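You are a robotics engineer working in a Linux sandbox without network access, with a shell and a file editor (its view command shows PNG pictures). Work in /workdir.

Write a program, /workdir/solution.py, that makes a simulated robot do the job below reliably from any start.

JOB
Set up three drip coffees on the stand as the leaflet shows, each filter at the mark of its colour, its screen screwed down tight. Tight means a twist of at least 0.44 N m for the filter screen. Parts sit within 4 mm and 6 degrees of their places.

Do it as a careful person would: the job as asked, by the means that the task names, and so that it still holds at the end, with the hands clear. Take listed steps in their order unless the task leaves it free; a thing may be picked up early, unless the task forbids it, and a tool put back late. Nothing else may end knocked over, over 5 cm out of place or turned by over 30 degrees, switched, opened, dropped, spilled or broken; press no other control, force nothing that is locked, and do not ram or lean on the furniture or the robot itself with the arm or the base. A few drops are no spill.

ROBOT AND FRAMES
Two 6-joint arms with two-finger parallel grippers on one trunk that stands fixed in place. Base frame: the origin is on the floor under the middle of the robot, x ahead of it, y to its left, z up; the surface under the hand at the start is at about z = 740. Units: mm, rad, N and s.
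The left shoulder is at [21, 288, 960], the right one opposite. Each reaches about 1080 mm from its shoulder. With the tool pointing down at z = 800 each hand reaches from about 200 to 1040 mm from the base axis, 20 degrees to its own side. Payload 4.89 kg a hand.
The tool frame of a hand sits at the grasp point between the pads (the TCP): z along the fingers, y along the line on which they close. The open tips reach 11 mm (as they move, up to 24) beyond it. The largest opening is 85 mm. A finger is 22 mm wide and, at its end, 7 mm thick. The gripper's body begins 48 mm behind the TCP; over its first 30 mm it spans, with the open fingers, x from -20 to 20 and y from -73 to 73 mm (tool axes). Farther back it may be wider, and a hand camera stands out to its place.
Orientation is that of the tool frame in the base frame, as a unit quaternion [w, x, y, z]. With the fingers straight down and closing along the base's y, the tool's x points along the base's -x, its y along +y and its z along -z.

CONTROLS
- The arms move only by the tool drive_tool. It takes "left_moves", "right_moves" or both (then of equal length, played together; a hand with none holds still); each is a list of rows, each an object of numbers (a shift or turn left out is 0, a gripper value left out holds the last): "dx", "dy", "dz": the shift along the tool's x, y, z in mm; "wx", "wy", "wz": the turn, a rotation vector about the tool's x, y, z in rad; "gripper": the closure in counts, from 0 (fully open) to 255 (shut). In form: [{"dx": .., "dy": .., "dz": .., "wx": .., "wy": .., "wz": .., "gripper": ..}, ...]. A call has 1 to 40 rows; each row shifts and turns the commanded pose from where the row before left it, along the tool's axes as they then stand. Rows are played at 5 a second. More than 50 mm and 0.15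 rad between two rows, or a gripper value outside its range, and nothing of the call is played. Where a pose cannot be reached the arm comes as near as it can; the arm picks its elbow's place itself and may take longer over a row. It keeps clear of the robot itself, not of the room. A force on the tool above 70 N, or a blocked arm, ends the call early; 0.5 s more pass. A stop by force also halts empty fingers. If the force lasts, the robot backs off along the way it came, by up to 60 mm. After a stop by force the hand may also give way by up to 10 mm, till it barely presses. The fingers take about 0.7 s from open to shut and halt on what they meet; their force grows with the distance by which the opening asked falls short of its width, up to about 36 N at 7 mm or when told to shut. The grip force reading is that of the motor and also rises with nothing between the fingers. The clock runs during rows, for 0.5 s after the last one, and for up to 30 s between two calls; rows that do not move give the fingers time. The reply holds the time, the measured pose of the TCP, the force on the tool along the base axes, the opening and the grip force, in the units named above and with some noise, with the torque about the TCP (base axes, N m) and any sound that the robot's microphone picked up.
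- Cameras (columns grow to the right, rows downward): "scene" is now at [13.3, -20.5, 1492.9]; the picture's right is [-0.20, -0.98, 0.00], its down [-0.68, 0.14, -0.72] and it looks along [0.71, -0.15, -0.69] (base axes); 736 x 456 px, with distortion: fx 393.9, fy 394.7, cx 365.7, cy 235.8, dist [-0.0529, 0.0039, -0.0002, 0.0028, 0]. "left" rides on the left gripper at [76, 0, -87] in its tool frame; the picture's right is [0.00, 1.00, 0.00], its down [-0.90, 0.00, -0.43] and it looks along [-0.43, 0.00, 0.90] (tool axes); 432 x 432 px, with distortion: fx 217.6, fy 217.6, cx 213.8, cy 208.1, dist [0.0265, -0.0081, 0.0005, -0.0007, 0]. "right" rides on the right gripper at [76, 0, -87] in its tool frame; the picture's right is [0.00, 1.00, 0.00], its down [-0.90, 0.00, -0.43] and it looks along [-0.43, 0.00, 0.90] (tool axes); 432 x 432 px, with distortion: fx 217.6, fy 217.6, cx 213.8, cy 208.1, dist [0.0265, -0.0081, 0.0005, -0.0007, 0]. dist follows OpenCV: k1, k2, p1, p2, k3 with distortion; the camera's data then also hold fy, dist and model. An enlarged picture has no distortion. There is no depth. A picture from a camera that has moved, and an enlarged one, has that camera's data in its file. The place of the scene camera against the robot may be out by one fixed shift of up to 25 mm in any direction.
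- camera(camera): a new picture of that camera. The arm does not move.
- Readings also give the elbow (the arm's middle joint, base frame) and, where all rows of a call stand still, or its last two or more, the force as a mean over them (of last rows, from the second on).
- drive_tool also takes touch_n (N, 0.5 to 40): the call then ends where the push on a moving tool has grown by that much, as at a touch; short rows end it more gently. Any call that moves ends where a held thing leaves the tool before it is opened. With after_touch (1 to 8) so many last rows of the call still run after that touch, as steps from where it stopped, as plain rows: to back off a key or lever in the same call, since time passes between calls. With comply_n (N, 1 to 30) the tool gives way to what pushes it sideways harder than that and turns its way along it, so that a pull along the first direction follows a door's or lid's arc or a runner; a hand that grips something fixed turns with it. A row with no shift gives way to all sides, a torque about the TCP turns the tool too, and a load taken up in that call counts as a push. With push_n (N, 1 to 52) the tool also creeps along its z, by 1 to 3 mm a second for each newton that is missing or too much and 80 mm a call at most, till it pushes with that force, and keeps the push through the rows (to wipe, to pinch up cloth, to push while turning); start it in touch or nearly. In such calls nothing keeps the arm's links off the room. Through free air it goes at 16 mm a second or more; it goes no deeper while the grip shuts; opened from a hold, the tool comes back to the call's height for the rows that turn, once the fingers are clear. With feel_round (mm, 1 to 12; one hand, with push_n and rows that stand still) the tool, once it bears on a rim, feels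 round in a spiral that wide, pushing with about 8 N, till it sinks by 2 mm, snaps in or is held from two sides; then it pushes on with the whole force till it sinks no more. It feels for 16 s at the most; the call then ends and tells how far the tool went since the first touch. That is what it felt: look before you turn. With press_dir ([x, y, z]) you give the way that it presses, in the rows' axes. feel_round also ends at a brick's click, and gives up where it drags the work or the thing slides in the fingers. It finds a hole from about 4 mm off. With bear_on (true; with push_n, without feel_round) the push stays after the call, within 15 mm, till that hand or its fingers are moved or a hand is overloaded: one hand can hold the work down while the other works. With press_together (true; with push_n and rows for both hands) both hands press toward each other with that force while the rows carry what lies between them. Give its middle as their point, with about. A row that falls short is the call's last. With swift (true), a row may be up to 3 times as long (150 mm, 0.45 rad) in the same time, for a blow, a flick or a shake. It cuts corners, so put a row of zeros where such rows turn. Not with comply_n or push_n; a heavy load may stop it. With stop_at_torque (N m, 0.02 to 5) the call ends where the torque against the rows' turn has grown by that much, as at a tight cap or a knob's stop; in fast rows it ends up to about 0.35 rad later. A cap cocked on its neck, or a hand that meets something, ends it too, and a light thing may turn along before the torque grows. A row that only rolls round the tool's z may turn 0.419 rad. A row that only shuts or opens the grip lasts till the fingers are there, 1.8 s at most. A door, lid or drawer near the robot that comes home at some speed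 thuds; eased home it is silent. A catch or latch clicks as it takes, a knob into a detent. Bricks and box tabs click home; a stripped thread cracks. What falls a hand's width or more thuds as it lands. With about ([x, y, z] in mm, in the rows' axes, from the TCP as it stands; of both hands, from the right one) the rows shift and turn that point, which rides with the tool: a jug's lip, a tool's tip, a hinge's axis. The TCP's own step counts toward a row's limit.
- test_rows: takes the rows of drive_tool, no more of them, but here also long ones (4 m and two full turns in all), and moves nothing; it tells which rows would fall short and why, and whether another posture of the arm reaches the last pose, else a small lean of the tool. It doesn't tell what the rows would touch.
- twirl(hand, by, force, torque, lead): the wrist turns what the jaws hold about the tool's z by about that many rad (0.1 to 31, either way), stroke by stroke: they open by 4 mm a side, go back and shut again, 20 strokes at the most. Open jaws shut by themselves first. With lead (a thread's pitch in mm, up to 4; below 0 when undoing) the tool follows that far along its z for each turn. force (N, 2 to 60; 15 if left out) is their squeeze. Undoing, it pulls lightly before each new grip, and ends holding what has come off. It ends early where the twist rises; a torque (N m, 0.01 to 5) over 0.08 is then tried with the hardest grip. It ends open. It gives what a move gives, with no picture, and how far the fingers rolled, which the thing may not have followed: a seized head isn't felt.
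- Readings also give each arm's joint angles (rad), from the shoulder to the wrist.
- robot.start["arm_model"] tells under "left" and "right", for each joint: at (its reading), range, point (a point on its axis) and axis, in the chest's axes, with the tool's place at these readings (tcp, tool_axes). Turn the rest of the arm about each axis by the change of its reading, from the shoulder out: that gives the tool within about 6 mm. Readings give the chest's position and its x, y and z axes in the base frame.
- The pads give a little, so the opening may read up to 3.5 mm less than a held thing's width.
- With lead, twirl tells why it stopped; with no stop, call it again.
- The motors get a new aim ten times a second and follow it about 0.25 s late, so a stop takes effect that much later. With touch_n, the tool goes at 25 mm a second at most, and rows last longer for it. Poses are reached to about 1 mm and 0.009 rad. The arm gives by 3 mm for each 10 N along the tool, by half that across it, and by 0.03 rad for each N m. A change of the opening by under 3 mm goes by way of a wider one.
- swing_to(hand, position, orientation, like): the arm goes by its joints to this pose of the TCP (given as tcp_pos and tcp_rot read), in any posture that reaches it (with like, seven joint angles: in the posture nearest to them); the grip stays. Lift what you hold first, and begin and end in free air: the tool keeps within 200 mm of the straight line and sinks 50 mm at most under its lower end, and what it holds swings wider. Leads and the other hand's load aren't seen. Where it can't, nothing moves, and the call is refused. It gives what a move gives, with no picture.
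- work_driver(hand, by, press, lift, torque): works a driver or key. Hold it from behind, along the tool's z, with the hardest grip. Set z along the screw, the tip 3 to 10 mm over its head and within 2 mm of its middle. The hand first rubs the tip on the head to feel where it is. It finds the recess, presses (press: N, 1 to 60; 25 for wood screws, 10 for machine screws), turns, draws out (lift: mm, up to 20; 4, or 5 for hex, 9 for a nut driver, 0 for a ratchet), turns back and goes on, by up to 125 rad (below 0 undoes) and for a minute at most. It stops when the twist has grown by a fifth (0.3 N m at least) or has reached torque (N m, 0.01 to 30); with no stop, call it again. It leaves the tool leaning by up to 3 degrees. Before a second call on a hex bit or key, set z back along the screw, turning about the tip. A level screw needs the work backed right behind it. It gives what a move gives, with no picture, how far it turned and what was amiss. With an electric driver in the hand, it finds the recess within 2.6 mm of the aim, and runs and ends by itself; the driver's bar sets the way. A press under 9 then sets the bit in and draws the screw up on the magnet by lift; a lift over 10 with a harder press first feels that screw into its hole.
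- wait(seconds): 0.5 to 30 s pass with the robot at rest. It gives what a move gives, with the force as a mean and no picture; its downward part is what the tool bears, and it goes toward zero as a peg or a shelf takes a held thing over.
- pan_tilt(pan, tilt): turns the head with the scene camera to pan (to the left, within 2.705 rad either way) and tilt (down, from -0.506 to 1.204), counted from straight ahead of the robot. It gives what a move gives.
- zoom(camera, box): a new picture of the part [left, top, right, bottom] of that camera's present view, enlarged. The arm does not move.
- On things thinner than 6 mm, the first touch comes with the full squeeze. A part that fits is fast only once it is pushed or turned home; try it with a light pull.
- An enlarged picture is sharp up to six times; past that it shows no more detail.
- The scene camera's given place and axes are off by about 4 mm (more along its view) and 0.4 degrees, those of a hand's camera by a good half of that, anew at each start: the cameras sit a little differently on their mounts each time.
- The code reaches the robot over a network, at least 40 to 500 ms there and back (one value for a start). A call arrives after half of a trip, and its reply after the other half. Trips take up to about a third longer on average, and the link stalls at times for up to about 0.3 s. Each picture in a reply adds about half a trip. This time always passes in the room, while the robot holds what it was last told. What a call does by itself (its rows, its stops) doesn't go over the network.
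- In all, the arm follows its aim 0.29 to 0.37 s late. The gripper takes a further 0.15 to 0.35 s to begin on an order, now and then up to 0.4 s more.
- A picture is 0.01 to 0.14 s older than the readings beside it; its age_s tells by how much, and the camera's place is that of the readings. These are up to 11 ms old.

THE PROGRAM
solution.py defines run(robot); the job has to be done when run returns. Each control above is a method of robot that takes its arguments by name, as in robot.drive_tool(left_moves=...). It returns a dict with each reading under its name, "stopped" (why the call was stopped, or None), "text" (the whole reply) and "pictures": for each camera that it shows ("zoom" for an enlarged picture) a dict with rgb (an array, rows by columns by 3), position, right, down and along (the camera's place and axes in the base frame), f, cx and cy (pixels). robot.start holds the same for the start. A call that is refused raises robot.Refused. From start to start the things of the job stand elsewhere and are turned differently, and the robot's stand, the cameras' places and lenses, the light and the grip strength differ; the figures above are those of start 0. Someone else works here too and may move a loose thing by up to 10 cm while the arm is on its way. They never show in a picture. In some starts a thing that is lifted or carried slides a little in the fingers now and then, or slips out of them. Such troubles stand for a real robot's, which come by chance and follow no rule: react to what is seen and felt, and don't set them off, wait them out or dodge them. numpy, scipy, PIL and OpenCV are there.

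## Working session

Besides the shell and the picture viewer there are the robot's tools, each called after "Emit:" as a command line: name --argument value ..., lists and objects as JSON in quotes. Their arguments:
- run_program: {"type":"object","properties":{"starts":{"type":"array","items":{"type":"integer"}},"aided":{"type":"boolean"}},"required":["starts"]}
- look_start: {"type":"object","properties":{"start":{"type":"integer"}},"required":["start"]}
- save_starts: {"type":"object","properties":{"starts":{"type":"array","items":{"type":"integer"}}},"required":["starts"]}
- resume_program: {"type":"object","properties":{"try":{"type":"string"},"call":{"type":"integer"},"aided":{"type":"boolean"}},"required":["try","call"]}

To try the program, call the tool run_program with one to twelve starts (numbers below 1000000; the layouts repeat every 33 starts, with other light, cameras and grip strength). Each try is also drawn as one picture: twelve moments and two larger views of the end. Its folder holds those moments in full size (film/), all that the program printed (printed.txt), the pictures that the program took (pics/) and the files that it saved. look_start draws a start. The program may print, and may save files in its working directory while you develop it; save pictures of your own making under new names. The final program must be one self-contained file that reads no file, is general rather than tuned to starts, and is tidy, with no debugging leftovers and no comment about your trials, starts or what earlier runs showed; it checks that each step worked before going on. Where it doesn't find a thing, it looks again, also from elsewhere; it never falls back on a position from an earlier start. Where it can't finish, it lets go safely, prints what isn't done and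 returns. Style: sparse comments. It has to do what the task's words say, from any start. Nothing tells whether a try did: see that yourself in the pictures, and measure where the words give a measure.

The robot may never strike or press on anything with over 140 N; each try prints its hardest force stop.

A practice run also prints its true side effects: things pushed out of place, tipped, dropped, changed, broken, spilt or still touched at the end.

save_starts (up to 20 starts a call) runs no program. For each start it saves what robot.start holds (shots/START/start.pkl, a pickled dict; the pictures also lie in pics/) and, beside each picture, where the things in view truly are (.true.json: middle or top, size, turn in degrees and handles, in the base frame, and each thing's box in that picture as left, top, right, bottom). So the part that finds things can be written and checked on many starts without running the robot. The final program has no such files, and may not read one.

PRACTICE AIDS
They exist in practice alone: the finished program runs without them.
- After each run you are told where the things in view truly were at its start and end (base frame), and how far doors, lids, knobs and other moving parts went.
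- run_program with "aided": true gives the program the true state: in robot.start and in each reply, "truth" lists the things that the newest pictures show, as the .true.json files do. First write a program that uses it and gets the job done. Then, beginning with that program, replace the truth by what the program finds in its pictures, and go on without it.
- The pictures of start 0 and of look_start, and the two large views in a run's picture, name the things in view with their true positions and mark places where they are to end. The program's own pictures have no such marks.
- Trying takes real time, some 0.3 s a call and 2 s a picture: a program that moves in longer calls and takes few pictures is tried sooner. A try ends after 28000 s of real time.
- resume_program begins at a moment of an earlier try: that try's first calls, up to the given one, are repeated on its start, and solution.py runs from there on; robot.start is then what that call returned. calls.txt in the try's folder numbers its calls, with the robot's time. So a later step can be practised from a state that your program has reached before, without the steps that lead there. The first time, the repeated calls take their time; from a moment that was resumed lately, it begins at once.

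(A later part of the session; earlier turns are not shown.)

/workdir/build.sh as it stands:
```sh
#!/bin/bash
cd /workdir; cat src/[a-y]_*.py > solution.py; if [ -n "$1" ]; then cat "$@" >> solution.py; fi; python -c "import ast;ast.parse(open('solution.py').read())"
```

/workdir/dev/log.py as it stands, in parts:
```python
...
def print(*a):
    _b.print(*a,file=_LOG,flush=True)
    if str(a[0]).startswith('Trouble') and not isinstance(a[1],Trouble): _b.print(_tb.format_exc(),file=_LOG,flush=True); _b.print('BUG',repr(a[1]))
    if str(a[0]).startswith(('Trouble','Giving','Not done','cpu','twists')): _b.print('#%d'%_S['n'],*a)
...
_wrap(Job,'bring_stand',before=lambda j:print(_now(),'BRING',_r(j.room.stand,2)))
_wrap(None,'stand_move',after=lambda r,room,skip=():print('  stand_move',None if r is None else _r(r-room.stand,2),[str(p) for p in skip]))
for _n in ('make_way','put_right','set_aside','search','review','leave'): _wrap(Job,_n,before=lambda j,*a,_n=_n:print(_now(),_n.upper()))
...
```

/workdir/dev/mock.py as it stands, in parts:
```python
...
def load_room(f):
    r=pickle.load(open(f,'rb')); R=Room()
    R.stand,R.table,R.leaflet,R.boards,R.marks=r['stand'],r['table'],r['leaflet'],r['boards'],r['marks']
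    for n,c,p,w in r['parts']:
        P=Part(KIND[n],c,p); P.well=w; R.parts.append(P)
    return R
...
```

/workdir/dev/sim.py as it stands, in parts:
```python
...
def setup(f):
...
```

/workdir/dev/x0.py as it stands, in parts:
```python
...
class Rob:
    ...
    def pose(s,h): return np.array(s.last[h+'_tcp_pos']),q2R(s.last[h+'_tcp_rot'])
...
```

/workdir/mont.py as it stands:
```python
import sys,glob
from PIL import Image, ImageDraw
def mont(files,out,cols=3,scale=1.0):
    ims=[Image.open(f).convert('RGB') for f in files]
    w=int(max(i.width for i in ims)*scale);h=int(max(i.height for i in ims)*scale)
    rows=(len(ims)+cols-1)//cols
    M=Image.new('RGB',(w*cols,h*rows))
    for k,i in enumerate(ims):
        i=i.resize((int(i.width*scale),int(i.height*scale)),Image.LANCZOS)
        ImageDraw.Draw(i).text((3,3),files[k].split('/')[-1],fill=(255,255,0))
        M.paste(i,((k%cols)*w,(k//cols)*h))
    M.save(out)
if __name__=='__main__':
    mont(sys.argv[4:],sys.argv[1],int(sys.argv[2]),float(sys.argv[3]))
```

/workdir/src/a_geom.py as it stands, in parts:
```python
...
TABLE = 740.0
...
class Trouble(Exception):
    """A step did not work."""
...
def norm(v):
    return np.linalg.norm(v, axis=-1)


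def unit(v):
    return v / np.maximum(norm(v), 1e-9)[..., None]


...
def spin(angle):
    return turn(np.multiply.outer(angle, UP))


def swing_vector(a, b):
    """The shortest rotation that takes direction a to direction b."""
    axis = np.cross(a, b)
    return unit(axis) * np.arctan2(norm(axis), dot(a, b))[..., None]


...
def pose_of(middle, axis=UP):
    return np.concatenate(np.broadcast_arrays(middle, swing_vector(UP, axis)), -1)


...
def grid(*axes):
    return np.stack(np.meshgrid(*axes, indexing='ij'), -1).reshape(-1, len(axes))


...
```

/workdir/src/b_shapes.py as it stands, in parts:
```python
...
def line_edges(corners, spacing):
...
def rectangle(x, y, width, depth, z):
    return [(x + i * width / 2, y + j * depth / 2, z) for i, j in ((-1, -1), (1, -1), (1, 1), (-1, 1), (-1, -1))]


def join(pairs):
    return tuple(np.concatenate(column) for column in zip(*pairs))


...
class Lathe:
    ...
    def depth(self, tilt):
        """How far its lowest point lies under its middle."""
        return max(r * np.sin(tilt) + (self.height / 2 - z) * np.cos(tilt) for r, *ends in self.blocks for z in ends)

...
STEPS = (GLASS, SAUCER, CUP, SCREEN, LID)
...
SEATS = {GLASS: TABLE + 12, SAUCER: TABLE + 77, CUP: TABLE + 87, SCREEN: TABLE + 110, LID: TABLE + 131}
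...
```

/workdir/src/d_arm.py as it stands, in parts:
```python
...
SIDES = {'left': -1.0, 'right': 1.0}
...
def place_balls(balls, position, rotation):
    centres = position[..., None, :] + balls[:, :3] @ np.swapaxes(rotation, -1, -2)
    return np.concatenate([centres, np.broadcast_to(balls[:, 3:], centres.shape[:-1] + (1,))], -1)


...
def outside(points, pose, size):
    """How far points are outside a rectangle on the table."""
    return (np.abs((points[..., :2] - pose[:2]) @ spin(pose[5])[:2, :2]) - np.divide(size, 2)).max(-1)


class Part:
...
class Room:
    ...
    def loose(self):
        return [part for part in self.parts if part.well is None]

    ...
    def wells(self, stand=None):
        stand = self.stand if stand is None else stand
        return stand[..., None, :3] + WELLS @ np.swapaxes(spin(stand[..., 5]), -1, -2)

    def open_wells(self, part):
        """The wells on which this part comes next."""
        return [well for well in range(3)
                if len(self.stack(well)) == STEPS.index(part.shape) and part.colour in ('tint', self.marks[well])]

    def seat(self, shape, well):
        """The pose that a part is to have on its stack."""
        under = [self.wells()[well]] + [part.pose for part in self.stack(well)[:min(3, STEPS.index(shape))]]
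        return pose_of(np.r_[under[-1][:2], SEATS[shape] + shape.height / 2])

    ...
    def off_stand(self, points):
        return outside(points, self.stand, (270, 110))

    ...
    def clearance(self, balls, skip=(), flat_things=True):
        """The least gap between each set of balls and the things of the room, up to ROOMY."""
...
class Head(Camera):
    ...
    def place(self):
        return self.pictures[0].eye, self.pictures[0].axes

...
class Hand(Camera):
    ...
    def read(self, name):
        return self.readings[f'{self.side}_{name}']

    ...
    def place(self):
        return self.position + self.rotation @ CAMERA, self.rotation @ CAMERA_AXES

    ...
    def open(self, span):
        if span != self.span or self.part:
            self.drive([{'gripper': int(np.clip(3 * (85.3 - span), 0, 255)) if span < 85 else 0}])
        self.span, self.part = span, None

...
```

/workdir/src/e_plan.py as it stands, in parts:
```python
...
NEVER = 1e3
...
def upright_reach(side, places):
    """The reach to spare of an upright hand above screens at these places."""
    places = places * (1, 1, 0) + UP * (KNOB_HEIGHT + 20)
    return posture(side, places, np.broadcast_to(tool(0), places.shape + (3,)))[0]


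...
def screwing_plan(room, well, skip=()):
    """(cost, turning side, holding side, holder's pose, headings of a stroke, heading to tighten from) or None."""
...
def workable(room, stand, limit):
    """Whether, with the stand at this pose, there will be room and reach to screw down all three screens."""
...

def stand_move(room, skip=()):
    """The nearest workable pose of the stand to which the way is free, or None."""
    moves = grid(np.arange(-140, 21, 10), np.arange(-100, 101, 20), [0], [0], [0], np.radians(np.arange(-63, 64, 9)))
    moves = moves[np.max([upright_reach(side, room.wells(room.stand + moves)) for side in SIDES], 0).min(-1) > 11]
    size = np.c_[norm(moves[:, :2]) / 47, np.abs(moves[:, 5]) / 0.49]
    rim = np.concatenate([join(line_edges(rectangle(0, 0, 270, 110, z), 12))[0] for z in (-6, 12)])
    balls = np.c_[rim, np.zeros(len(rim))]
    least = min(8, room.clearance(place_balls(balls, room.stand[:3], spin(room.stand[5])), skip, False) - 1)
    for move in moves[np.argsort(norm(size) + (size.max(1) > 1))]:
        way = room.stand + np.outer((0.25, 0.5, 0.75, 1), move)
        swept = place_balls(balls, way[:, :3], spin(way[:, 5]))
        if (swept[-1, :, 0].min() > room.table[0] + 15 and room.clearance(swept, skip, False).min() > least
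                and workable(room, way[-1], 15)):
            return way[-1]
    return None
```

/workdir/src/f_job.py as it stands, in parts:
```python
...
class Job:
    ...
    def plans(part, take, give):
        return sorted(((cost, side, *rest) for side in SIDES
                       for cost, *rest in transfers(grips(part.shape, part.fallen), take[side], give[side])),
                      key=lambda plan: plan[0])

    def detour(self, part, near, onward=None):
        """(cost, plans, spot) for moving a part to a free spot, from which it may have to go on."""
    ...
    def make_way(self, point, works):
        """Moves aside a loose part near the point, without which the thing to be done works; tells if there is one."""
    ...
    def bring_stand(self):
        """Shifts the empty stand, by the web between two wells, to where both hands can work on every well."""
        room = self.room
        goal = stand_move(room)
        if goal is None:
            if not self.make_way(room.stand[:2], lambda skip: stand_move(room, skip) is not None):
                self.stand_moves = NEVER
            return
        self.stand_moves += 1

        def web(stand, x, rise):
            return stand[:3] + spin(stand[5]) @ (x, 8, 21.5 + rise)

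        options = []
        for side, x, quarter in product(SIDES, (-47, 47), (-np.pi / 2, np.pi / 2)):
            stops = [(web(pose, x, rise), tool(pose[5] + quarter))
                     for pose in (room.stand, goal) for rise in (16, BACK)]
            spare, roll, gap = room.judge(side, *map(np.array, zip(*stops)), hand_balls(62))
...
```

```bash
cd /workdir; cat dev/m3.py | head -30; cat > dev/m5.py <<'E'
import sys; sys.path.insert(0,'/workdir/dev')
from mock import *
def worst(room,stand):
    built = copy(room); built.stand = stand
    built.parts = [Part(shape, 'tint', pose_of(np.r_[place[:2], SEATS[shape] + shape.height / 2]), well) for well, place in enumerate(built.wells()) for shape in STEPS[:4]]
    return [ (lambda p:p[0] if p else 99)(screwing_plan(built,w)) for w in range(3)]
if __name__=='__main__':
  for s in sys.argv[1:]:
    R=load_room(f'runs/018_start{s}/room.pkl'); print(s,R.stand[[0,1]],np.degrees(R.stand[5]),R.table[:2],R.leaflet[[0,1,5]],[np.round(b[[0,1,5]],2) for b in R.boards])
    print([(str(p),np.round(p.pose[:2]).tolist()) for p in R.parts if R.off_stand(p.pose)<90])
    for dx in (0,-30,-60,-90):
        print(dx,' '.join('%d:%s'%(a,'/'.join('%d'%c for c in worst(R,R.stand+(dx,0,0,0,0,np.radians(a))))) for a in range(-63,64,18)))
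E
export OMP_NUM_THREADS=1 OPENBLAS_NUM_THREADS=1; python dev/m5.py 5 10; python mont.py pics/a.png 1 1 runs/018_start5/pics/00[3-9]_zoom.png 2>/dev/null; ls runs/018_start5/pics | head -20
```

```text
import sys; sys.path.insert(0,'/workdir/dev')
from mock import *
R=load_room('runs/018_start4/room.pkl')
def built(room,stand):
    f=copy(room); f.stand=stand; f.parts=[]
    for w,p in enumerate(room.wells(stand)):
        for sh in STEPS[:4]:
            f.parts.append(Part(sh,'tint',pose_of(np.r_[p[:2],SEATS[sh]+sh.height/2]),w))
    return f
t=time.time(); n=0
print('   ',' '.join('%2d'%(abs(y)) for y in range(-90,91,10)))
for y in (-180,-120,-60):
  print('y',y)
  for x in (745,785,825,845,875):
    row=[]
    for yaw in range(-90,91,10):
        f=built(R,np.array([x,y,752,0,0,np.radians(yaw)]))
        c=[(screwing_plan(f,w) or [99])[0] for w in range(3)]; n+=3
        row.append('%2.0f'%max(c) if max(c)<99 else ' .')
    print(x,' '.join(row))
print((time.time()-t)/n)
5 [796.46631081 -74.87749057] 136.25229101521282 [659.35275082 -66.7912431 ] [ 1.08441752e+03 -5.59827902e+01 -1.85920262e-02] [array([8.6759e+02, 2.4927e+02, 1.0000e-02]), array([ 8.5981e+02, -3.8260e+02, -2.0000e-02])]
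[]
0 -63:9/9/10 -45:9/9/9 -27:12/9/9 -9:99/11/9 9:99/12/9 27:22/15/9 45:26/15/9 63:99/9/9
-30 -63:9/9/9 -45:9/9/9 -27:10/9/9 -9:21/10/9 9:99/10/9 27:19/12/9 45:16/15/9 63:11/9/9
-60 -63:9/9/9 -45:9/9/9 -27:9/9/9 -9:19/9/9 9:99/9/8 27:17/11/8 45:15/15/8 63:10/9/8
-90 -63:9/9/9 -45:9/9/9 -27:9/9/9 -9:18/9/8 9:23/9/8 27:17/11/8 45:16/11/8 63:9/9/8
10 [859.48213152 -45.69556614] 195.25575875107842 [658.37088087 -72.27517983] [ 1.08520817e+03 -5.90305489e+01  2.17941350e-01] [array([8.6996e+02, 2.2152e+02, 1.0000e-02]), array([ 870.38, -381.63,    0.  ])]
[('screen', [868.0, -177.0]), ('blue lid', [718.0, -205.0])]
0 -63:99/18/9 -45:99/99/9 -27:99/19/9 -9:99/13/9 9:99/12/9 27:99/12/9 45:99/12/9 63:99/13/9
-30 -63:99/16/9 -45:99/24/9 -27:99/18/9 -9:99/12/9 9:99/10/9 27:99/10/9 45:99/10/9 63:11/10/9
-60 -63:99/10/9 -45:99/10/9 -27:99/16/9 -9:99/11/9 9:99/9/9 27:99/9/9 45:12/9/9 63:10/9/9
-90 -63:20/9/9 -45:27/9/9 -27:19/15/9 -9:14/11/9 9:18/9/9 27:16/9/9 45:10/9/9 63:9/9/9
000_left.json
000_left.png
000_right.json
000_right.png
000_scene.json
000_scene.png
005_zoom.json
005_zoom.png
006_zoom.json
006_zoom.png
007_zoom.json
007_zoom.png
008_zoom.json
008_zoom.png
011_zoom.json
011_zoom.png
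013_zoom.json
013_zoom.png
016_zoom.json
016_zoom.png
```

```bash
cd /workdir; python mont.py pics/a.png 1 1.2 runs/018_start5/pics/005_zoom.png runs/018_start10/pics/005_zoom.png
```

```text
(no output)
```

View /workdir/pics/a.png

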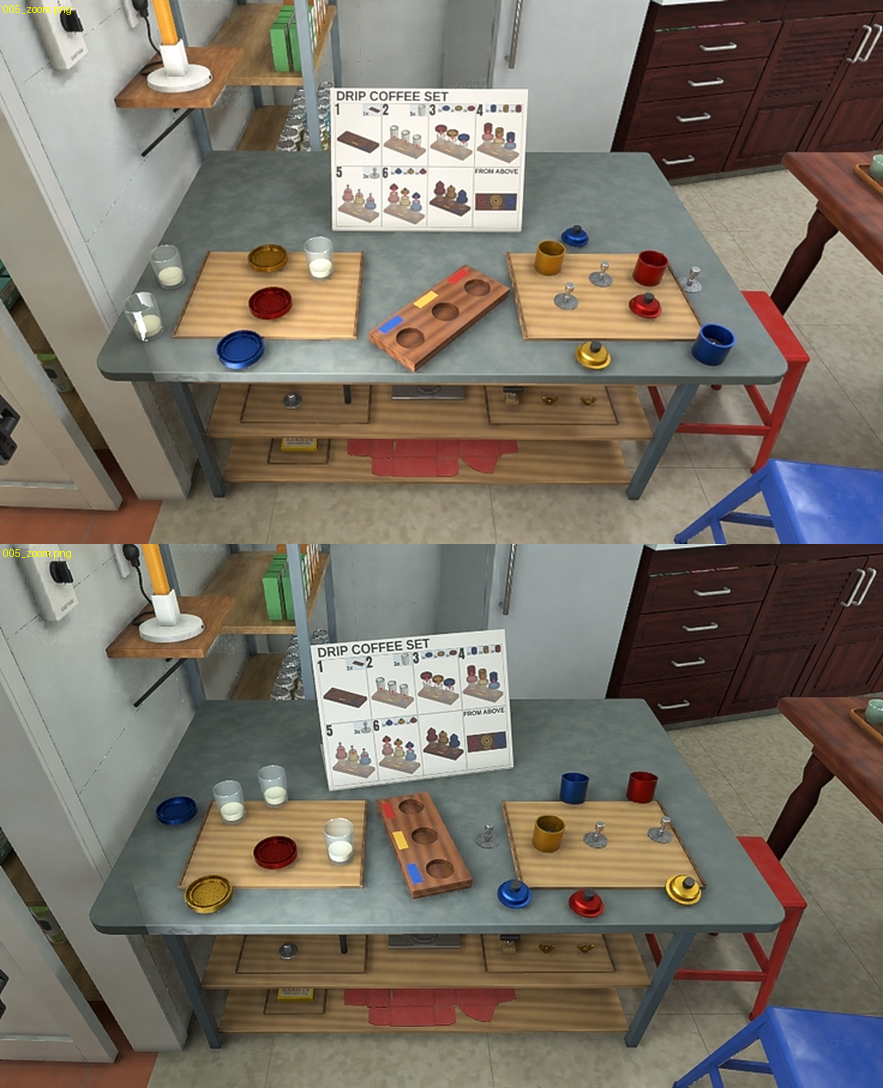

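```bash
cd /workdir; cat > dev/m6.py <<'E'
import sys; sys.path.insert(0,'/workdir/dev')
from m5 import *
R=load_room(f'runs/018_start{sys.argv[1]}/room.pkl')
rim = np.concatenate([join(line_edges(rectangle(0, 0, 270, 110, z), 12))[0] for z in (-6, 12)]); balls = np.c_[rim, np.zeros(len(rim))]
A=range(-45,46,9)
print('        ',' '.join('%7d'%a for a in A))
for dx in map(int,sys.argv[2].split(',')):
  for dy in (40,20,0,-20,-40,-60,-80,-100):
    row=[]
    for a in A:
        s=R.stand+(dx,dy,0,0,0,np.radians(a)); b=place_balls(balls,s[:3],spin(s[5]))
        if R.clearance(b,R.parts,False)<4: row.append('      .'); continue
        row.append('%3d/%3d'%(max(worst(R,s)),b[:,0].min()-R.table[0]))
    print('%4d %4d'%(dx,dy),' '.join(row))
E
export OMP_NUM_THREADS=1 OPENBLAS_NUM_THREADS=1; python dev/m6.py 10 -50,-70,-90 > /tmp/a.txt & python dev/m6.py 5 0,-20; wait; cat /tmp/a.txt; grep -h -A8 BRING runs/018_*/log.txt | cut -c1-160 | head -60
```

```text
             -45     -36     -27     -18      -9       0       9      18      27      36      45
   0   40       .       .       .       .       .       .  99/ -1  30/ -5  26/ -6  99/ -3  99/  1
   0   20       .       .       .       .       .  99/  5  99/ -1  99/ -5  22/ -6  28/ -3  99/  1
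   0    0       .       .       .       .  99/ 15  99/  5  99/ -1  99/ -5  22/ -6  22/ -3  26/  1
   0  -20       .       .       .       .       .       .       .  99/ -5  25/ -6  21/ -3  16/  1
   0  -40       .       .       .       .       .       .       .       .  26/ -6  20/ -3  14/  1
   0  -60       .       .       .       .       .       .       .       .       .  21/ -3  14/  1
   0  -80       .       .       .       .       .       .       .       .       .       .       .
   0 -100       .       .       .       .       .       .       .       .       .       .       .
 -20   40       .       .       .       .       .  99/-14  99/-21  25/-25  20/-26  20/-23  24/-18
 -20   20       .       .       .       .       .  99/-14  99/-21  24/-25  19/-26  19/-23  20/-18
 -20    0   9/ 59       .       .       .       .  99/-14  99/-21  25/-25  19/-26  18/-23  17/-18
 -20  -20       .       .       .       .       .       .       .  25/-25  19/-26  18/-23  13/-18
 -20  -40       .       .       .       .       .       .       .       .  19/-26  18/-23  12/-18
 -20  -60       .       .       .       .       .       .       .       .       .  18/-23  12/-18
 -20  -80       .       .       .       .       .       .       .       .       .       .       .
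 -20 -100       .       .       .       .       .       .       .       .       .       .       .
             -45     -36     -27     -18      -9       0       9      18      27      36      45
 -50   40       .       .       .       .       .       .       .       .       .       .       .
 -50   20       .       .  99/  8  99/ 13  99/ 11       .       .       .       .       .       .
 -50    0       .  99/  7  99/  8  99/ 13  99/ 11  99/  8       .       .       .       .       .
 -50  -20  99/  9  30/  7  99/  8  99/ 13  99/ 11  99/  8  99/  7  99/ 11       .       .       .
 -50  -40  99/  9  99/  7  26/  8  99/ 13  99/ 11  99/  8  99/  7  99/ 11       .       .       .
 -50  -60       .  99/  7  28/  8  26/ 13  99/ 11  99/  8  99/  7       .       .       .       .
 -50  -80       .       .  29/  8  23/ 13  19/ 11  99/  8       .       .       .       .       .
 -50 -100       .       .       .  25/ 13  17/ 11       .       .       .       .       .       .
 -70   40       .       .       .       .       .       .       .       .       .       .       .
 -70   20       .  27/-12  99/-11  99/ -6  99/ -8       .       .       .       .       .       .
 -70    0  99/-10  25/-12  22/-11  99/ -6  99/ -8  99/-11       .       .       .       .       .
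 -70  -20  99/-10  25/-12  20/-11  22/ -6  22/ -8  99/-11  99/-12  99/ -8       .       .       .
 -70  -40  99/-10  25/-12  20/-11  20/ -6  15/ -8  16/-11  18/-12  19/ -8  16/ -1       .       .
 -70  -60       .  26/-12  20/-11  19/ -6  12/ -8  13/-11  13/-12  14/ -8       .       .       .
 -70  -80       .       .  20/-11  19/ -6  12/ -8  12/-11  13/-12       .       .       .       .
 -70 -100       .       .       .  19/ -6  13/ -8       .       .       .       .       .       .
 -90   40       .       .       .  99/-26       .       .       .       .       .       .       .
 -90   20       .  20/-32  19/-31  21/-26  24/-28       .       .       .       .       .       .
 -90    0  27/-30  19/-32  19/-31  19/-26  14/-28  16/-31       .       .       .       .       .
 -90  -20  99/-30  19/-32  18/-31  18/-26  13/-28  12/-31  14/-32  12/-28       .       .       .
 -90  -40  99/-30  20/-32  18/-31  18/-26  12/-28  11/-31  11/-32  11/-28  11/-21  10/-12       .
 -90  -60       .  21/-32  18/-31  18/-26  11/-28  10/-31  10/-32  10/-28  10/-21       .       .
 -90  -80       .       .  19/-31  16/-26  11/-28  10/-31  11/-32  11/-28       .       .       .
 -90 -100       .       .       .  17/-26  11/-28  10/-31       .       .       .       .       .
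   72/ 169 #25 BRING [ 8.2653e+02 -6.6690e+01  7.5200e+02  0.0000e+00  0.0000e+00  6.8000e-01]
  stand [ 8.2633e+02 -6.7360e+01  7.5200e+02  0.0000e+00  0.0000e+00  6.8000e-01] truth d=[-0.7 -0.4  0. ] tilt 0
    feel right False short [ 1.1 -0.9 -0.3] F [-0.6, -0.4, -0.1]
    feel right True short [0.5 0.  9.9] F [0.4, 0.0, 0.1]
  stand [790.33 -60.72 752.     0.     0.     0.81] truth d=[-0.7  0.3  0. ] tilt 0
   91/ 194 #37 PICK glass [690. 181. 780.] left head 45 lean 0
  #42 measure glass 0.77 [692.3 183.  775. ] moved [-0.6 -0.6 -0.8] tilt 0.9 truth d=[-0.7  0.  -1. ] tilt 0
    feel left False short [ 0.1  0.1 -1.1] F [0.0, -0.1, -0.8]
  112/ 223 #46 PLACE glass [849.1  13.1 788. ] 2 head 30
--
   80/ 167 #25 BRING [859.48 -45.7  752.     0.     0.     3.41]
   80/ 175 #25 PICK screen [ 868. -177.  766.] right head 300 lean 0
  #29 measure screen 0.89 [ 873.3 -177.5  761.9] moved [-0.6  0.7 -2.3] tilt 0.4 truth d=[-0.7  0.5  0.9] tilt 0
    feel right False short [-0.5  0.   0.4] F [0.0, 0.2, -0.4]
  103/ 201 #33 PLACE screen [ 803.4 -447.3  769. ] None head 285
  #37 measure screen 0.79 [ 803.2 -445.6  784.6] moved [-0.4 -0.2 -0.6] tilt 1.1 truth d=[-0.8  0.4  0.6] tilt 1
    held [-0.1  0.4 35.4] [ -0.2   0.9 -57.3] open 15.8
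    aim [-0.59  0.32]
    feel right True short [-0.3 -0.1  5.4] F [0.3, 0.4, 0.3]
--
  122/ 237 #47 BRING [859.48 -45.7  752.     0.     0.     3.41]
  stand [859.14 -45.41 752.     0.     0.     3.41] truth d=[-0.9  0.6 -0. ] tilt 0
    feel right False short [-1.1 -0.7 -0.1] F [-0.1, -0.1, 0.8]
    feel right True short [0.3 0.2 7.9] F [1.7, 0.8, -1.4]
  stand [ 817.41 -111.33  752.      0.      0.      2.86] truth d=[-0.6  0.7 -0. ] tilt 0
  148/ 279 #59 PICK glass [942. 333. 781.] left head 330 lean 38
  #65 measure glass 0.79 [938.6 331.5 784.4] moved [-1.1  0.9  2.1] tilt 1.1 truth d=[-1.4  1.5  0.4] tilt 0
    feel left False short [0.7 1.6 1.1] F [0.5, 0.8, 0.0]
  174/ 343 #69 PLACE glass [ 905.5 -145.1  788. ] 0 head 300
--
  101/ 200 #29 BRING [882.88 -71.46 752.     0.     0.     4.7 ]
  stand [882.52 -71.28 752.     0.     0.     4.7 ] truth d=[-0.5 -0.3  0. ] tilt 0
    feel right False short [-0.2  1.1  0.4] F [0.6, 0.3, -0.5]
    feel right True short [0.3 0.1 6.5] F [-0.7, 0.4, -3.6]
  stand [846.65 -65.66 752.     0.     0.     4.7 ] truth d=[-0.4  0.3  0. ] tilt 0
  127/ 258 #41 PICK glass [955. 286. 781.] left head 315 lean 30
  #46 measure glass 0.76 [946.  283.1 783.2] moved [ 0.  -0.2  1. ] tilt 1.0 truth d=[-0.  -0.9 -0.8] tilt 0
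    feel left False short [0.7 0.8 1.1] F [0.6, -0.1, 0.3]
  152/ 310 #50 PLACE glass [ 853.8 -159.7  788. ] 2 head 285
--
  141/ 256 #48 BRING [874.87 -70.4  752.     0.     0.     4.71]
  stand [874.54 -70.22 752.     0.     0.     4.71] truth d=[-0.5 -0.2  0. ] tilt 0
    feel right False short [-0.3 -0.1 -1.3] F [0.0, 0.1, 0.0]
    feel right True short [ 0.1 -0.1  8.1] F [-0.3, 0.4, -2.5]
  stand [843.96 -70.28 752.     0.     0.     4.7 ] truth d=[-0.   0.7  0. ] tilt 0
  169/ 317 #61 PICK glass [967. 447. 779.] left head 45 lean 30
  #66 measure glass 0.76 [969.3 448.2 775.2] moved [ 0.2 -0.1 -0.1] tilt 0.6 truth d=[ 0.3  0.2 -0.8] tilt 0
    feel left False short [ 1.1 -0.6 -0.4] F [0.5, -0.1, -0.3]
  190/ 360 #70 PLACE glass [ 851.3 -164.3  788. ] 2 head 0
--
   92/ 198 #27 BRING [874.31 -70.83 752.     0.     0.     4.72]
  stand [874.28 -70.93 752.     0.     0.     4.72] truth d=[-0.7 -0.9 -0. ] tilt 0
    feel right False short [ 0.  -1.2  0.3] F [0.0, -0.5, -0.9]
    feel right True short [0.4 0.1 5.4] F [-0.3, -1.6, -2.5]
  stand [850.14 -66.38 752.     0.     0.    -1.56] truth d=[-0.9 -1.4 -0. ] tilt 0
  117/ 232 #39 PICK glass [941. 126. 781.] left head 315 lean 30
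  #44 measure glass 0.77 [934.4 125.6 783. ] moved [-0.5 -0.1  3.9] tilt 0.7 truth d=[-0.6 -1.4 -1. ] tilt 0
    feel left False short [-0.3 -0.6 -1.4] F [0.3, -0.5, 0.0]
  142/ 282 #48 PLACE glass [ 859.2 -160.3  788. ] 2 head 300
```

```bash
cd /workdir; ls runs/018_start10 runs/018_start10/film; cat runs/018_start10/printed.txt | tail -12 | cut -c1-400; grep -n "stand " runs/018_start10/log.txt | cut -c1-140 | tail -8
```

```text
runs/018_start10:
calls.txt
film
film.png
log.txt
pics
printed.txt
room.pkl
solution.py

runs/018_start10/film:
00_0s.png
01_50s.png
02_91s.png
03_112s.png
04_143s.png
05_184s.png
06_231s.png
07_286s.png
08_360s.png
09_427s.png
10_532s.png
11_663s.png
Trouble: there is no room to work
Trouble: there is no room to work
Trouble: there is no room to work
Trouble: there is no room to work
Trouble: there is no room to work
Trouble: there is no room to work
Trouble: there is no room to work
Giving up: there is no room to work
Not done at well 1: lid, screwing down
Not done at well 2: screen, lid, screwing down
Not done at well 3: screen, lid, screwing down
cpu 139 s, real 1372 s, peak 276 MB
134:  555/1172 #299 stand [ 818.3  -111.32  752.      0.      0.      2.86] ['red', 'gold', 'blue'] table [ 6.5825e+02 -7.2180e+01  1.0000e-
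148:  603/1245 #326 stand [ 818.3  -111.32  752.      0.      0.      2.86] ['red', 'gold', 'blue'] table [ 6.5827e+02 -7.2160e+01  1.0000e-
152:  603/1267 #331 stand [ 818.3  -111.32  752.      0.      0.      2.86] ['red', 'gold', 'blue'] table [ 6.5831e+02 -7.2260e+01  1.0000e-
156:  603/1288 #336 stand [ 818.3  -111.32  752.      0.      0.      2.86] ['red', 'gold', 'blue'] table [ 6.5829e+02 -7.2120e+01  1.0000e-
160:  603/1310 #341 stand [ 818.3  -111.32  752.      0.      0.      2.86] ['red', 'gold', 'blue'] table [ 6.5829e+02 -7.2250e+01  1.0000e-
164:  603/1331 #346 stand [ 818.3  -111.32  752.      0.      0.      2.86] ['red', 'gold', 'blue'] table [ 6.5828e+02 -7.2170e+01  1.0000e-
168:  603/1352 #351 stand [ 818.3  -111.32  752.      0.      0.      2.86] ['red', 'gold', 'blue'] table [ 6.5829e+02 -7.2270e+01  1.0000e-
172:  603/1372 #356 stand [ 818.3  -111.32  752.      0.      0.      2.86] ['red', 'gold', 'blue'] table [ 6.583e+02 -7.224e+01  1.000e-02]
```

```bash
cd /workdir; python - <<'E'
s=open('src/e_plan.py').read()
a=s.index("def stand_move")
s=s[:a]+'''def stand_move(room, limit, skip=()):
    """The nearest workable pose of the stand to which the way is free, or None."""
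    moves = grid(np.arange(-140, 21, 10), np.arange(-100, 101, 10), [0], [0], [0], np.radians(np.arange(-63, 64, 9)))
    moves = moves[np.max([upright_reach(side, room.wells(room.stand + moves)) for side in SIDES], 0).min(-1) > 11]
    rim = np.concatenate([join(line_edges(rectangle(0, 0, 270, 110, z), 12))[0] for z in (-6, 12)])

    def sides(stand):
        return place_balls(np.c_[rim, np.zeros(len(rim))], stand[..., :3], spin(stand[..., 5]))

    size = np.c_[norm(moves[:, :2]) / 47, np.abs(moves[:, 5]) / 0.49]
    overhang = room.table[0] - sides(room.stand + moves)[..., 0].min(-1)
    order = np.argsort(norm(size) + (size.max(1) > 1) + np.maximum(overhang + 5, 0) / 12)
    least = min(8, room.clearance(sides(room.stand), skip, False) - 1)
    for move in moves[order[overhang[order] < 30]]:
        way = room.stand + np.outer((0.25, 0.5, 0.75, 1), move)
        if room.clearance(sides(way), skip, False).min() > least and workable(room, way[-1], limit):
            return way[-1]
    return None
'''
open('src/e_plan.py','w').write(s)
s=open('src/f_job.py').read()
s=s.replace('''        goal = stand_move(room)
        if goal is None:
            if not self.make_way(room.stand[:2], lambda skip: stand_move(room, skip) is not None):
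                self.stand_moves = NEVER
            return
        self.stand_moves += 1
''','''        for limit in (15, 19, 26):
            goal = stand_move(room, limit)
            if goal is not None:
                break
            if self.make_way(room.stand[:2], lambda skip: stand_move(room, limit, skip) is not None):
                return
        else:
            raise Trouble('there is no room to work on the stand')
        self.stand_moves += 1
''')
open('src/f_job.py','w').write(s)
s=open('dev/log.py').read()
s=s.replace("after=lambda r,room,skip=():print('  stand_move',","after=lambda r,room,limit,skip=():print('  stand_move',limit,")
open('dev/log.py','w').write(s)
E
export OMP_NUM_THREADS=1 OPENBLAS_NUM_THREADS=1
(timeout 570 python dev/sim.py runs/018_start{5,0,1,2}/room.pkl > /tmp/s1.txt 2>&1 &
timeout 570 python dev/sim.py runs/018_start{10,9}/room.pkl > /tmp/s2.txt 2>&1; wait); cat /tmp/s1.txt /tmp/s2.txt
```

```text
018_start5 22s cpu, robot 517 s bring_stand (0,-40,-315) gl:7 gl:5 gl:5 sa:8 sa:7 sa:4 cu:5 cu:4 cu:3 sc:5 T:15 sc:4 T:11 sc:4 T:9 li:5 li:3 li:7
018_start0 10s cpu, robot 486 s bring_stand (-10,10,9) gl:10 gl:6 gl:5 sa:6 sa:3 sa:5 cu:6 cu:9 cu:5 sc:4 T:15 sc:4 T:11 sc:3 T:9 li:6 li:4 li:3
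018_start1 11s cpu, robot 504 s bring_stand (-40,0,9) gl:4 gl:5 gl:7 sa:4 sa:5 sa:6 cu:5 cu:8 cu:7 sc:5 T:15 sc:4 T:9 sc:3 T:9 li:5 li:4 li:3
018_start2 10s cpu, robot 517 s bring_stand (-10,-0,0) gl:11 gl:5 gl:4 sa:10 sa:4 sa:6 cu:4 cu:3 cu:8 sc:4 T:10 sc:4 T:10 sc:4 T:15 li:4 li:3 li:6
018_start10 15s cpu, robot 511 s bring_stand (-70,-50,-9) gl:6 gl:5 gl:6 sa:8 sa:5 sa:6 cu:7 cu:4 cu:7 sc:5 T:13 sc:4 T:10 sc:5 T:9 li:5 li:3 li:5
018_start9 9s cpu, robot 494 s bring_stand (-30,-0,-360) gl:7 gl:7 gl:6 sa:8 sa:5 sa:4 cu:5 cu:4 cu:5 sc:5 T:14 sc:4 T:11 sc:4 T:16 li:5 li:4 li:4
```

```bash
cd /workdir; cat > dev/m7.py <<'E'
import sys; sys.path.insert(0,'/workdir/dev')
from sim import *
rng=np.random.default_rng(int(sys.argv[1]))
for shape in STEPS:
  for rest in shape.rests[1:]:
    out=[]
    for k in range(10):
        b,j=setup('runs/018_start%d/room.pkl'%rng.choice([4,6,8,11])); R=j.room
        for sh in STEPS[:STEPS.index(shape)]:
            for p in R.loose():
                if p.shape is sh: p.well=R.open_wells(p)[0]; w=p.well; p.well=None; p.pose=R.seat(sh,w); p.well=w
        P=[p for p in R.loose() if p.shape is shape][0]
        while True:
            xy=np.array([rng.uniform(680,950),rng.uniform(-450,350)])
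            off=[outside(xy,bd,(260,330)) for bd in R.boards]
            if R.off_stand(xy)>40 and min(abs(o) for o in off)>36 and all(norm(o.pose[:2]-xy)>o.shape.radius+45 for o in R.parts if o is not P): break
        az=rng.uniform(0,6.28); ax=np.array([np.sin(rest)*np.cos(az),np.sin(rest)*np.sin(az),np.cos(rest)])
        P.pose=pose_of(np.r_[xy,TABLE+8*(min(off)<0)+shape.depth(rest)],ax)
        t=time.time(); c,plans,spot=j.detour(P,(R.table[0]+130,P.pose[1]))
        out.append('%d:%.0f(%.0f>%.0f)'%(np.degrees(az),c,np.degrees(plans[0][2].lean),np.degrees(plans[0][2].poise)) if plans else '%d:--'%np.degrees(az))
    print(shape.name,round(np.degrees(rest)),' '.join(out),'%.1fs'%(time.time()-t),flush=True)
E
export OMP_NUM_THREADS=1 OPENBLAS_NUM_THREADS=1; python dev/m7.py 0 > /tmp/a.txt & python dev/m7.py 1; wait; cat /tmp/a.txt
```

```text
glass 87 145:7(38>38) 220:6(-26>-26) 165:8(38>38) 283:8(-26>-26) 22:11(-42>-34) 134:11(62>58) 142:8(-26>-26) 227:8(38>38) 164:6(-26>-26) 248:7(-34>-34) 2.8s
glass 180 347:3(0>0) 137:4(0>0) 102:3(0>0) 6:3(0>0) 51:4(0>0) 62:3(0>0) 304:5(0>0) 266:3(0>0) 56:4(0>0) 139:3(0>0) 0.5s
saucer 180 40:4(0>0) 241:4(0>0) 125:4(0>0) 20:4(0>0) 96:4(0>0) 268:4(0>0) 63:4(0>0) 109:9(10>10) 239:4(0>0) 158:4(0>0) 0.4s
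cup 90 73:7(-42>-34) 230:6(-26>-26) 107:50(-138>-34) 99:14(78>58) 231:6(-26>-26) 71:9(62>58) 272:6(-26>-26) 0:17(78>58) 95:7(-34>-34) 274:6(-26>-26) 2.3s
cup 180 97:4(0>0) 319:4(0>0) 95:9(10>10) 280:3(0>0) 334:3(0>0) 284:4(0>0) 30:3(0>0) 117:3(0>0) 193:3(0>0) 49:3(0>0) 0.6s
screen 111 117:12(70>58) 324:19(86>58) 206:11(-50>-34) 108:9(-42>-34) 188:11(62>58) 83:14(78>58) 129:10(-50>-34) 321:21(86>58) 178:50(-98>-34) 121:9(-42>-34) 3.1s
lid 126 58:48(-138>-34) 310:13(86>58) 36:13(86>58) 155:12(78>58) 57:12(78>58) 78:12(78>58) 78:11(78>58) 184:11(78>58) 106:57(-138>-34) 287:11(78>58) 2.9s
glass 87 139:7(-34>-34) 205:8(46>46) 81:7(46>46) 86:9(54>54) 54:10(46>46) 71:7(-34>-34) 158:8(-34>-34) 153:7(-34>-34) 335:46(-122>-34) 198:8(46>46) 3.2s
glass 180 146:4(0>0) 45:4(0>0) 344:5(10>10) 202:3(0>0) 63:4(0>0) 165:4(0>0) 328:4(0>0) 287:4(0>0) 49:4(0>0) 353:4(0>0) 0.6s
saucer 180 271:8(20>20) 310:8(10>10) 270:4(0>0) 30:4(0>0) 71:4(0>0) 219:4(0>0) 332:4(0>0) 324:4(0>0) 210:4(0>0) 351:4(0>0) 0.6s
cup 90 231:6(-26>-26) 58:10(70>58) 244:7(-34>-34) 248:10(-50>-34) 34:9(54>54) 356:16(-58>-34) 257:6(-26>-26) 353:53(102>58) 227:6(-26>-26) 61:7(-42>-34) 2.3s
cup 180 273:4(0>0) 250:3(0>0) 175:3(0>0) 303:4(0>0) 139:3(0>0) 321:3(0>0) 78:3(0>0) 69:3(0>0) 143:4(0>0) 200:4(0>0) 0.6s
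screen 111 29:14(78>58) 349:46(-122>-34) 234:10(-50>-34) 158:11(62>58) 220:9(-50>-34) 174:11(62>58) 93:13(78>58) 312:14(78>58) 204:10(-50>-34) 146:49(-114>-34) 3.0s
lid 126 97:9(-58>-34) 61:15(86>58) 290:10(-58>-34) 170:11(78>58) 150:11(78>58) 30:15(86>58) 211:11(78>58) 170:12(78>58) 174:12(78>58) 247:47(-122>-34) 2.8s
```

```bash
cd /workdir; python - <<'E'
s=open('src/a_geom.py').read()
s=s.replace('''    axis = np.cross(a, b)
    return unit(axis)''','''    axis = np.cross(a, b) + (1e-8, 0, 0)
    return unit(axis)''')
open('src/a_geom.py','w').write(s)
E
export OMP_NUM_THREADS=1 OPENBLAS_NUM_THREADS=1; sed -i 's/for rest in shape.rests\[1:\]:/for rest in shape.rests[-1:]:/; s/for shape in STEPS:/for shape in STEPS[:3]:/' dev/m7.py; python dev/m7.py 0; ./build.sh dev/log.py
```

```text
glass 180 139:47(-138>-34) 205:47(-138>-34) 81:46(-138>-34) 86:47(-138>-34) 54:46(-138>-34) 71:46(-138>-34) 158:47(-130>-34) 153:47(-130>-34) 335:47(-138>-34) 198:47(-138>-34) 2.0s
saucer 180 146:-- 45:-- 154:-- 317:-- 333:-- 88:-- 60:-- 22:-- 33:-- 216:-- 1.1s
cup 180 31:46(-138>-34) 287:47(-138>-34) 49:47(-122>-34) 353:46(-138>-34) 271:-- 310:-- 205:46(-130>-34) 26:46(-122>-34) 335:47(-138>-34) 322:46(-114>-34) 2.5s
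```

Emit:
run_program --starts '[5,10,16]' --aided true

```text
start 5: the program ran to its end; ended at 257 s after 81 calls; force stops 0; side effects: none; picture: runs/022_start5/film.png
truly, at the start (base frame, mm): coffee stand middle [796.0, -75.0, 752.0], turned 137.0 degrees; milk glass middle [757.0, 456.0, 776.0], turned -117.0 degrees; red drip saucer middle [815.0, 245.0, 757.0], turned -90.0 degrees; red filter cup middle [908.0, -489.0, 773.0], turned -96.0 degrees; red filter lid middle [815.0, -456.0, 766.0], turned -7.0 degrees; milk glass middle [899.0, 458.0, 776.0], turned -57.0 degrees; gold drip saucer middle [952.0, 274.0, 757.0], turned -120.0 degrees; gold filter cup middle [940.0, -297.0, 773.0], turned 102.0 degrees; gold filter lid middle [697.0, -331.0, 758.0], turned 68.0 degrees; milk glass middle [917.0, 162.0, 784.0], turned 125.0 degrees; blue drip saucer middle [704.0, 279.0, 750.0], turned -51.0 degrees; blue filter cup middle [707.0, -536.0, 765.0], turned 130.0 degrees; blue filter lid middle [1047.0, -377.0, 758.0], turned 7.0 degrees; filter screen middle [837.0, -314.0, 769.0], turned 162.0 degrees; filter screen middle [904.0, -397.0, 769.0], turned 141.0 degrees; filter screen middle [897.0, -573.0, 761.0], turned 109.0 degrees
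truly, at the end (base frame, mm): coffee stand middle [794.0, -106.0, 752.0], turned -173.0 degrees; milk glass middle [757.0, 456.0, 776.0], turned -117.0 degrees; red drip saucer middle [815.0, 245.0, 757.0], turned -90.0 degrees; red filter cup middle [908.0, -489.0, 773.0], turned -96.0 degrees; red filter lid middle [815.0, -456.0, 766.0], turned -7.0 degrees; milk glass middle [899.0, 458.0, 776.0], turned -57.0 degrees; gold drip saucer middle [952.0, 274.0, 757.0], turned -120.0 degrees; gold filter cup middle [940.0, -297.0, 773.0], turned 102.0 degrees; gold filter lid middle [697.0, -331.0, 758.0], turned 68.0 degrees; milk glass middle [917.0, 162.0, 784.0], turned 125.0 degrees; blue drip saucer middle [704.0, 279.0, 750.0], turned -51.0 degrees; blue filter cup middle [707.0, -536.0, 765.0], turned 130.0 degrees; blue filter lid middle [1047.0, -377.0, 758.0], turned 7.0 degrees; filter screen middle [837.0, -314.0, 769.0], turned 162.0 degrees; filter screen middle [904.0, -397.0, 769.0], turned 141.0 degrees; filter screen middle [897.0, -573.0, 761.0], turned 109.0 degrees
#33 Trouble: the stand is not where it was
BUG TypeError("can't multiply sequence by non-int of type 'numpy.bool'")
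#50 Trouble: can't multiply sequence by non-int of type 'numpy.bool'
BUG TypeError("can't multiply sequence by non-int of type 'numpy.bool'")
#56 Trouble: can't multiply sequence by non-int of type 'numpy.bool'
BUG TypeError("can't multiply sequence by non-int of type 'numpy.bool'")
#61 Trouble: can't multiply sequence by non-int of type 'numpy.bool'
BUG TypeError("can't multiply sequence by non-int of type 'numpy.bool'")
#66 Trouble: can't multiply sequence by non-int of type 'numpy.bool'
BUG TypeError("can't multiply sequence by non-int of type 'numpy.bool'")
#71 Trouble: can't multiply sequence by non-int of type 'numpy.bool'
BUG TypeError("can't multiply sequence by non-int of type 'numpy.bool'")
#76 Trouble: can't multiply sequence by non-int of type 'numpy.bool'
BUG TypeError("can't multiply sequence by non-int of type 'numpy.bool'")
#81 Trouble: can't multiply sequence by non-int of type 'numpy.bool'
#81 Giving up.
#81 Not done at well 1: glass, saucer, cup, screen, lid, screwing the screen tight
#81 Not done at well 2: glass, saucer, cup, screen, lid, screwing the screen tight
#81 Not done at well 3: glass, saucer, cup, screen, lid, screwing the screen tight
#81 twists {}
#81 cpu 176 s, real 480 s, robot 256 s, peak 261 MB

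start 10: the program ran to its end; ended at 218 s after 69 calls; force stops 0; side effects: none; picture: runs/022_start10/film.png
truly, at the start (base frame, mm): coffee stand middle [860.0, -46.0, 752.0], turned -165.0 degrees; milk glass middle [940.0, 330.0, 784.0], turned -90.0 degrees; red drip saucer middle [820.0, 225.0, 757.0], turned -90.0 degrees; red filter cup middle [1008.0, -513.0, 770.0], turned 79.0 degrees; red filter lid middle [699.0, -327.0, 758.0], turned 87.0 degrees; milk glass middle [993.0, 253.0, 784.0], turned 18.0 degrees; gold drip saucer middle [722.0, 327.0, 750.0], turned -172.0 degrees; gold filter cup middle [855.0, -287.0, 773.0], turned 10.0 degrees; gold filter lid middle [725.0, -503.0, 763.0], turned 88.0 degrees; milk glass middle [819.0, 104.0, 784.0], turned -86.0 degrees; blue drip saucer middle [957.0, 451.0, 749.0], turned 13.0 degrees; blue filter cup middle [1004.0, -370.0, 770.0], turned 156.0 degrees; blue filter lid middle [719.0, -206.0, 761.0], turned 37.0 degrees; filter screen middle [874.0, -178.0, 761.0], turned -169.0 degrees; filter screen middle [865.0, -385.0, 769.0], turned -90.0 degrees; filter screen middle [879.0, -514.0, 769.0], turned -96.0 degrees
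truly, at the end (base frame, mm): coffee stand middle [789.0, -96.0, 752.0], turned -174.0 degrees; milk glass middle [940.0, 330.0, 784.0], turned -90.0 degrees; red drip saucer middle [820.0, 225.0, 757.0], turned -90.0 degrees; red filter cup middle [1008.0, -513.0, 770.0], turned 79.0 degrees; red filter lid middle [699.0, -327.0, 758.0], turned 87.0 degrees; milk glass middle [993.0, 253.0, 784.0], turned 18.0 degrees; gold drip saucer middle [722.0, 327.0, 750.0], turned -172.0 degrees; gold filter cup middle [855.0, -287.0, 773.0], turned 10.0 degrees; gold filter lid middle [725.0, -503.0, 763.0], turned 88.0 degrees; milk glass middle [819.0, 104.0, 784.0], turned -86.0 degrees; blue drip saucer middle [957.0, 451.0, 749.0], turned 13.0 degrees; blue filter cup middle [1004.0, -370.0, 770.0], turned 156.0 degrees; blue filter lid middle [719.0, -206.0, 761.0], turned 37.0 degrees; filter screen middle [874.0, -178.0, 761.0], turned -169.0 degrees; filter screen middle [865.0, -385.0, 769.0], turned -90.0 degrees; filter screen middle [879.0, -514.0, 769.0], turned -96.0 degrees
BUG TypeError("can't multiply sequence by non-int of type 'numpy.bool'")
#38 Trouble: can't multiply sequence by non-int of type 'numpy.bool'
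BUG TypeError("can't multiply sequence by non-int of type 'numpy.bool'")
#44 Trouble: can't multiply sequence by non-int of type 'numpy.bool'
BUG TypeError("can't multiply sequence by non-int of type 'numpy.bool'")
#49 Trouble: can't multiply sequence by non-int of type 'numpy.bool'
BUG TypeError("can't multiply sequence by non-int of type 'numpy.bool'")
#54 Trouble: can't multiply sequence by non-int of type 'numpy.bool'
BUG TypeError("can't multiply sequence by non-int of type 'numpy.bool'")
#59 Trouble: can't multiply sequence by non-int of type 'numpy.bool'
BUG TypeError("can't multiply sequence by non-int of type 'numpy.bool'")
#64 Trouble: can't multiply sequence by non-int of type 'numpy.bool'
BUG TypeError("can't multiply sequence by non-int of type 'numpy.bool'")
#69 Trouble: can't multiply sequence by non-int of type 'numpy.bool'
#69 Giving up.
#69 Not done at well 1: glass, saucer, cup, screen, lid, screwing the screen tight
#69 Not done at well 2: glass, saucer, cup, screen, lid, screwing the screen tight
#69 Not done at well 3: glass, saucer, cup, screen, lid, screwing the screen tight
#69 twists {}
#69 cpu 141 s, real 400 s, robot 217 s, peak 252 MB

start 16: the program ran to its end; ended at 251 s after 75 calls; force stops 0; side effects: none; picture: runs/022_start16/film.png
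truly, at the start (base frame, mm): coffee stand middle [883.0, -71.0, 752.0], turned -91.0 degrees; milk glass middle [935.0, 155.0, 784.0], turned 91.0 degrees; red drip saucer middle [778.0, 238.0, 757.0], turned -91.0 degrees; red filter cup middle [789.0, -282.0, 773.0], turned 169.0 degrees; red filter lid middle [872.0, -500.0, 766.0], turned -84.0 degrees; milk glass middle [946.0, 284.0, 784.0], turned 120.0 degrees; gold drip saucer middle [729.0, 59.0, 752.0], turned 93.0 degrees; gold filter cup middle [954.0, -270.0, 773.0], turned -96.0 degrees; gold filter lid middle [796.0, -386.0, 766.0], turned -6.0 degrees; milk glass middle [1048.0, 282.0, 776.0], turned 82.0 degrees; blue drip saucer middle [820.0, 374.0, 757.0], turned 164.0 degrees; blue filter cup middle [976.0, -474.0, 773.0], turned -27.0 degrees; blue filter lid middle [703.0, -117.0, 758.0], turned -51.0 degrees; filter screen middle [870.0, -301.0, 769.0], turned 178.0 degrees; filter screen middle [888.0, -369.0, 769.0], turned 172.0 degrees; filter screen middle [703.0, -409.0, 761.0], turned 107.0 degrees
truly, at the end (base frame, mm): coffee stand middle [853.0, -71.0, 752.0], turned -82.0 degrees; milk glass middle [935.0, 155.0, 784.0], turned 91.0 degrees; red drip saucer middle [778.0, 238.0, 757.0], turned -91.0 degrees; red filter cup middle [789.0, -282.0, 773.0], turned 169.0 degrees; red filter lid middle [872.0, -500.0, 766.0], turned -84.0 degrees; milk glass middle [946.0, 284.0, 784.0], turned 120.0 degrees; gold drip saucer middle [729.0, 59.0, 752.0], turned 93.0 degrees; gold filter cup middle [954.0, -270.0, 773.0], turned -96.0 degrees; gold filter lid middle [796.0, -386.0, 766.0], turned -6.0 degrees; milk glass middle [1048.0, 282.0, 776.0], turned 82.0 degrees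; blue drip saucer middle [820.0, 374.0, 757.0], turned 164.0 degrees; blue filter cup middle [976.0, -474.0, 773.0], turned -27.0 degrees; blue filter lid middle [703.0, -117.0, 758.0], turned -51.0 degrees; filter screen middle [870.0, -301.0, 769.0], turned 178.0 degrees; filter screen middle [888.0, -369.0, 769.0], turned 172.0 degrees; filter screen middle [703.0, -409.0, 761.0], turned 107.0 degrees
BUG TypeError("can't multiply sequence by non-int of type 'numpy.bool'")
#44 Trouble: can't multiply sequence by non-int of type 'numpy.bool'
BUG TypeError("can't multiply sequence by non-int of type 'numpy.bool'")
#50 Trouble: can't multiply sequence by non-int of type 'numpy.bool'
BUG TypeError("can't multiply sequence by non-int of type 'numpy.bool'")
#55 Trouble: can't multiply sequence by non-int of type 'numpy.bool'
BUG TypeError("can't multiply sequence by non-int of type 'numpy.bool'")
#60 Trouble: can't multiply sequence by non-int of type 'numpy.bool'
BUG TypeError("can't multiply sequence by non-int of type 'numpy.bool'")
#65 Trouble: can't multiply sequence by non-int of type 'numpy.bool'
BUG TypeError("can't multiply sequence by non-int of type 'numpy.bool'")
#70 Trouble: can't multiply sequence by non-int of type 'numpy.bool'
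BUG TypeError("can't multiply sequence by non-int of type 'numpy.bool'")
#75 Trouble: can't multiply sequence by non-int of type 'numpy.bool'
#75 Giving up.
#75 Not done at well 1: glass, saucer, cup, screen, lid, screwing the screen tight
#75 Not done at well 2: glass, saucer, cup, screen, lid, screwing the screen tight
#75 Not done at well 3: glass, saucer, cup, screen, lid, screwing the screen tight
#75 twists {}
#75 cpu 146 s, real 433 s, robot 248 s, peak 266 MB
```

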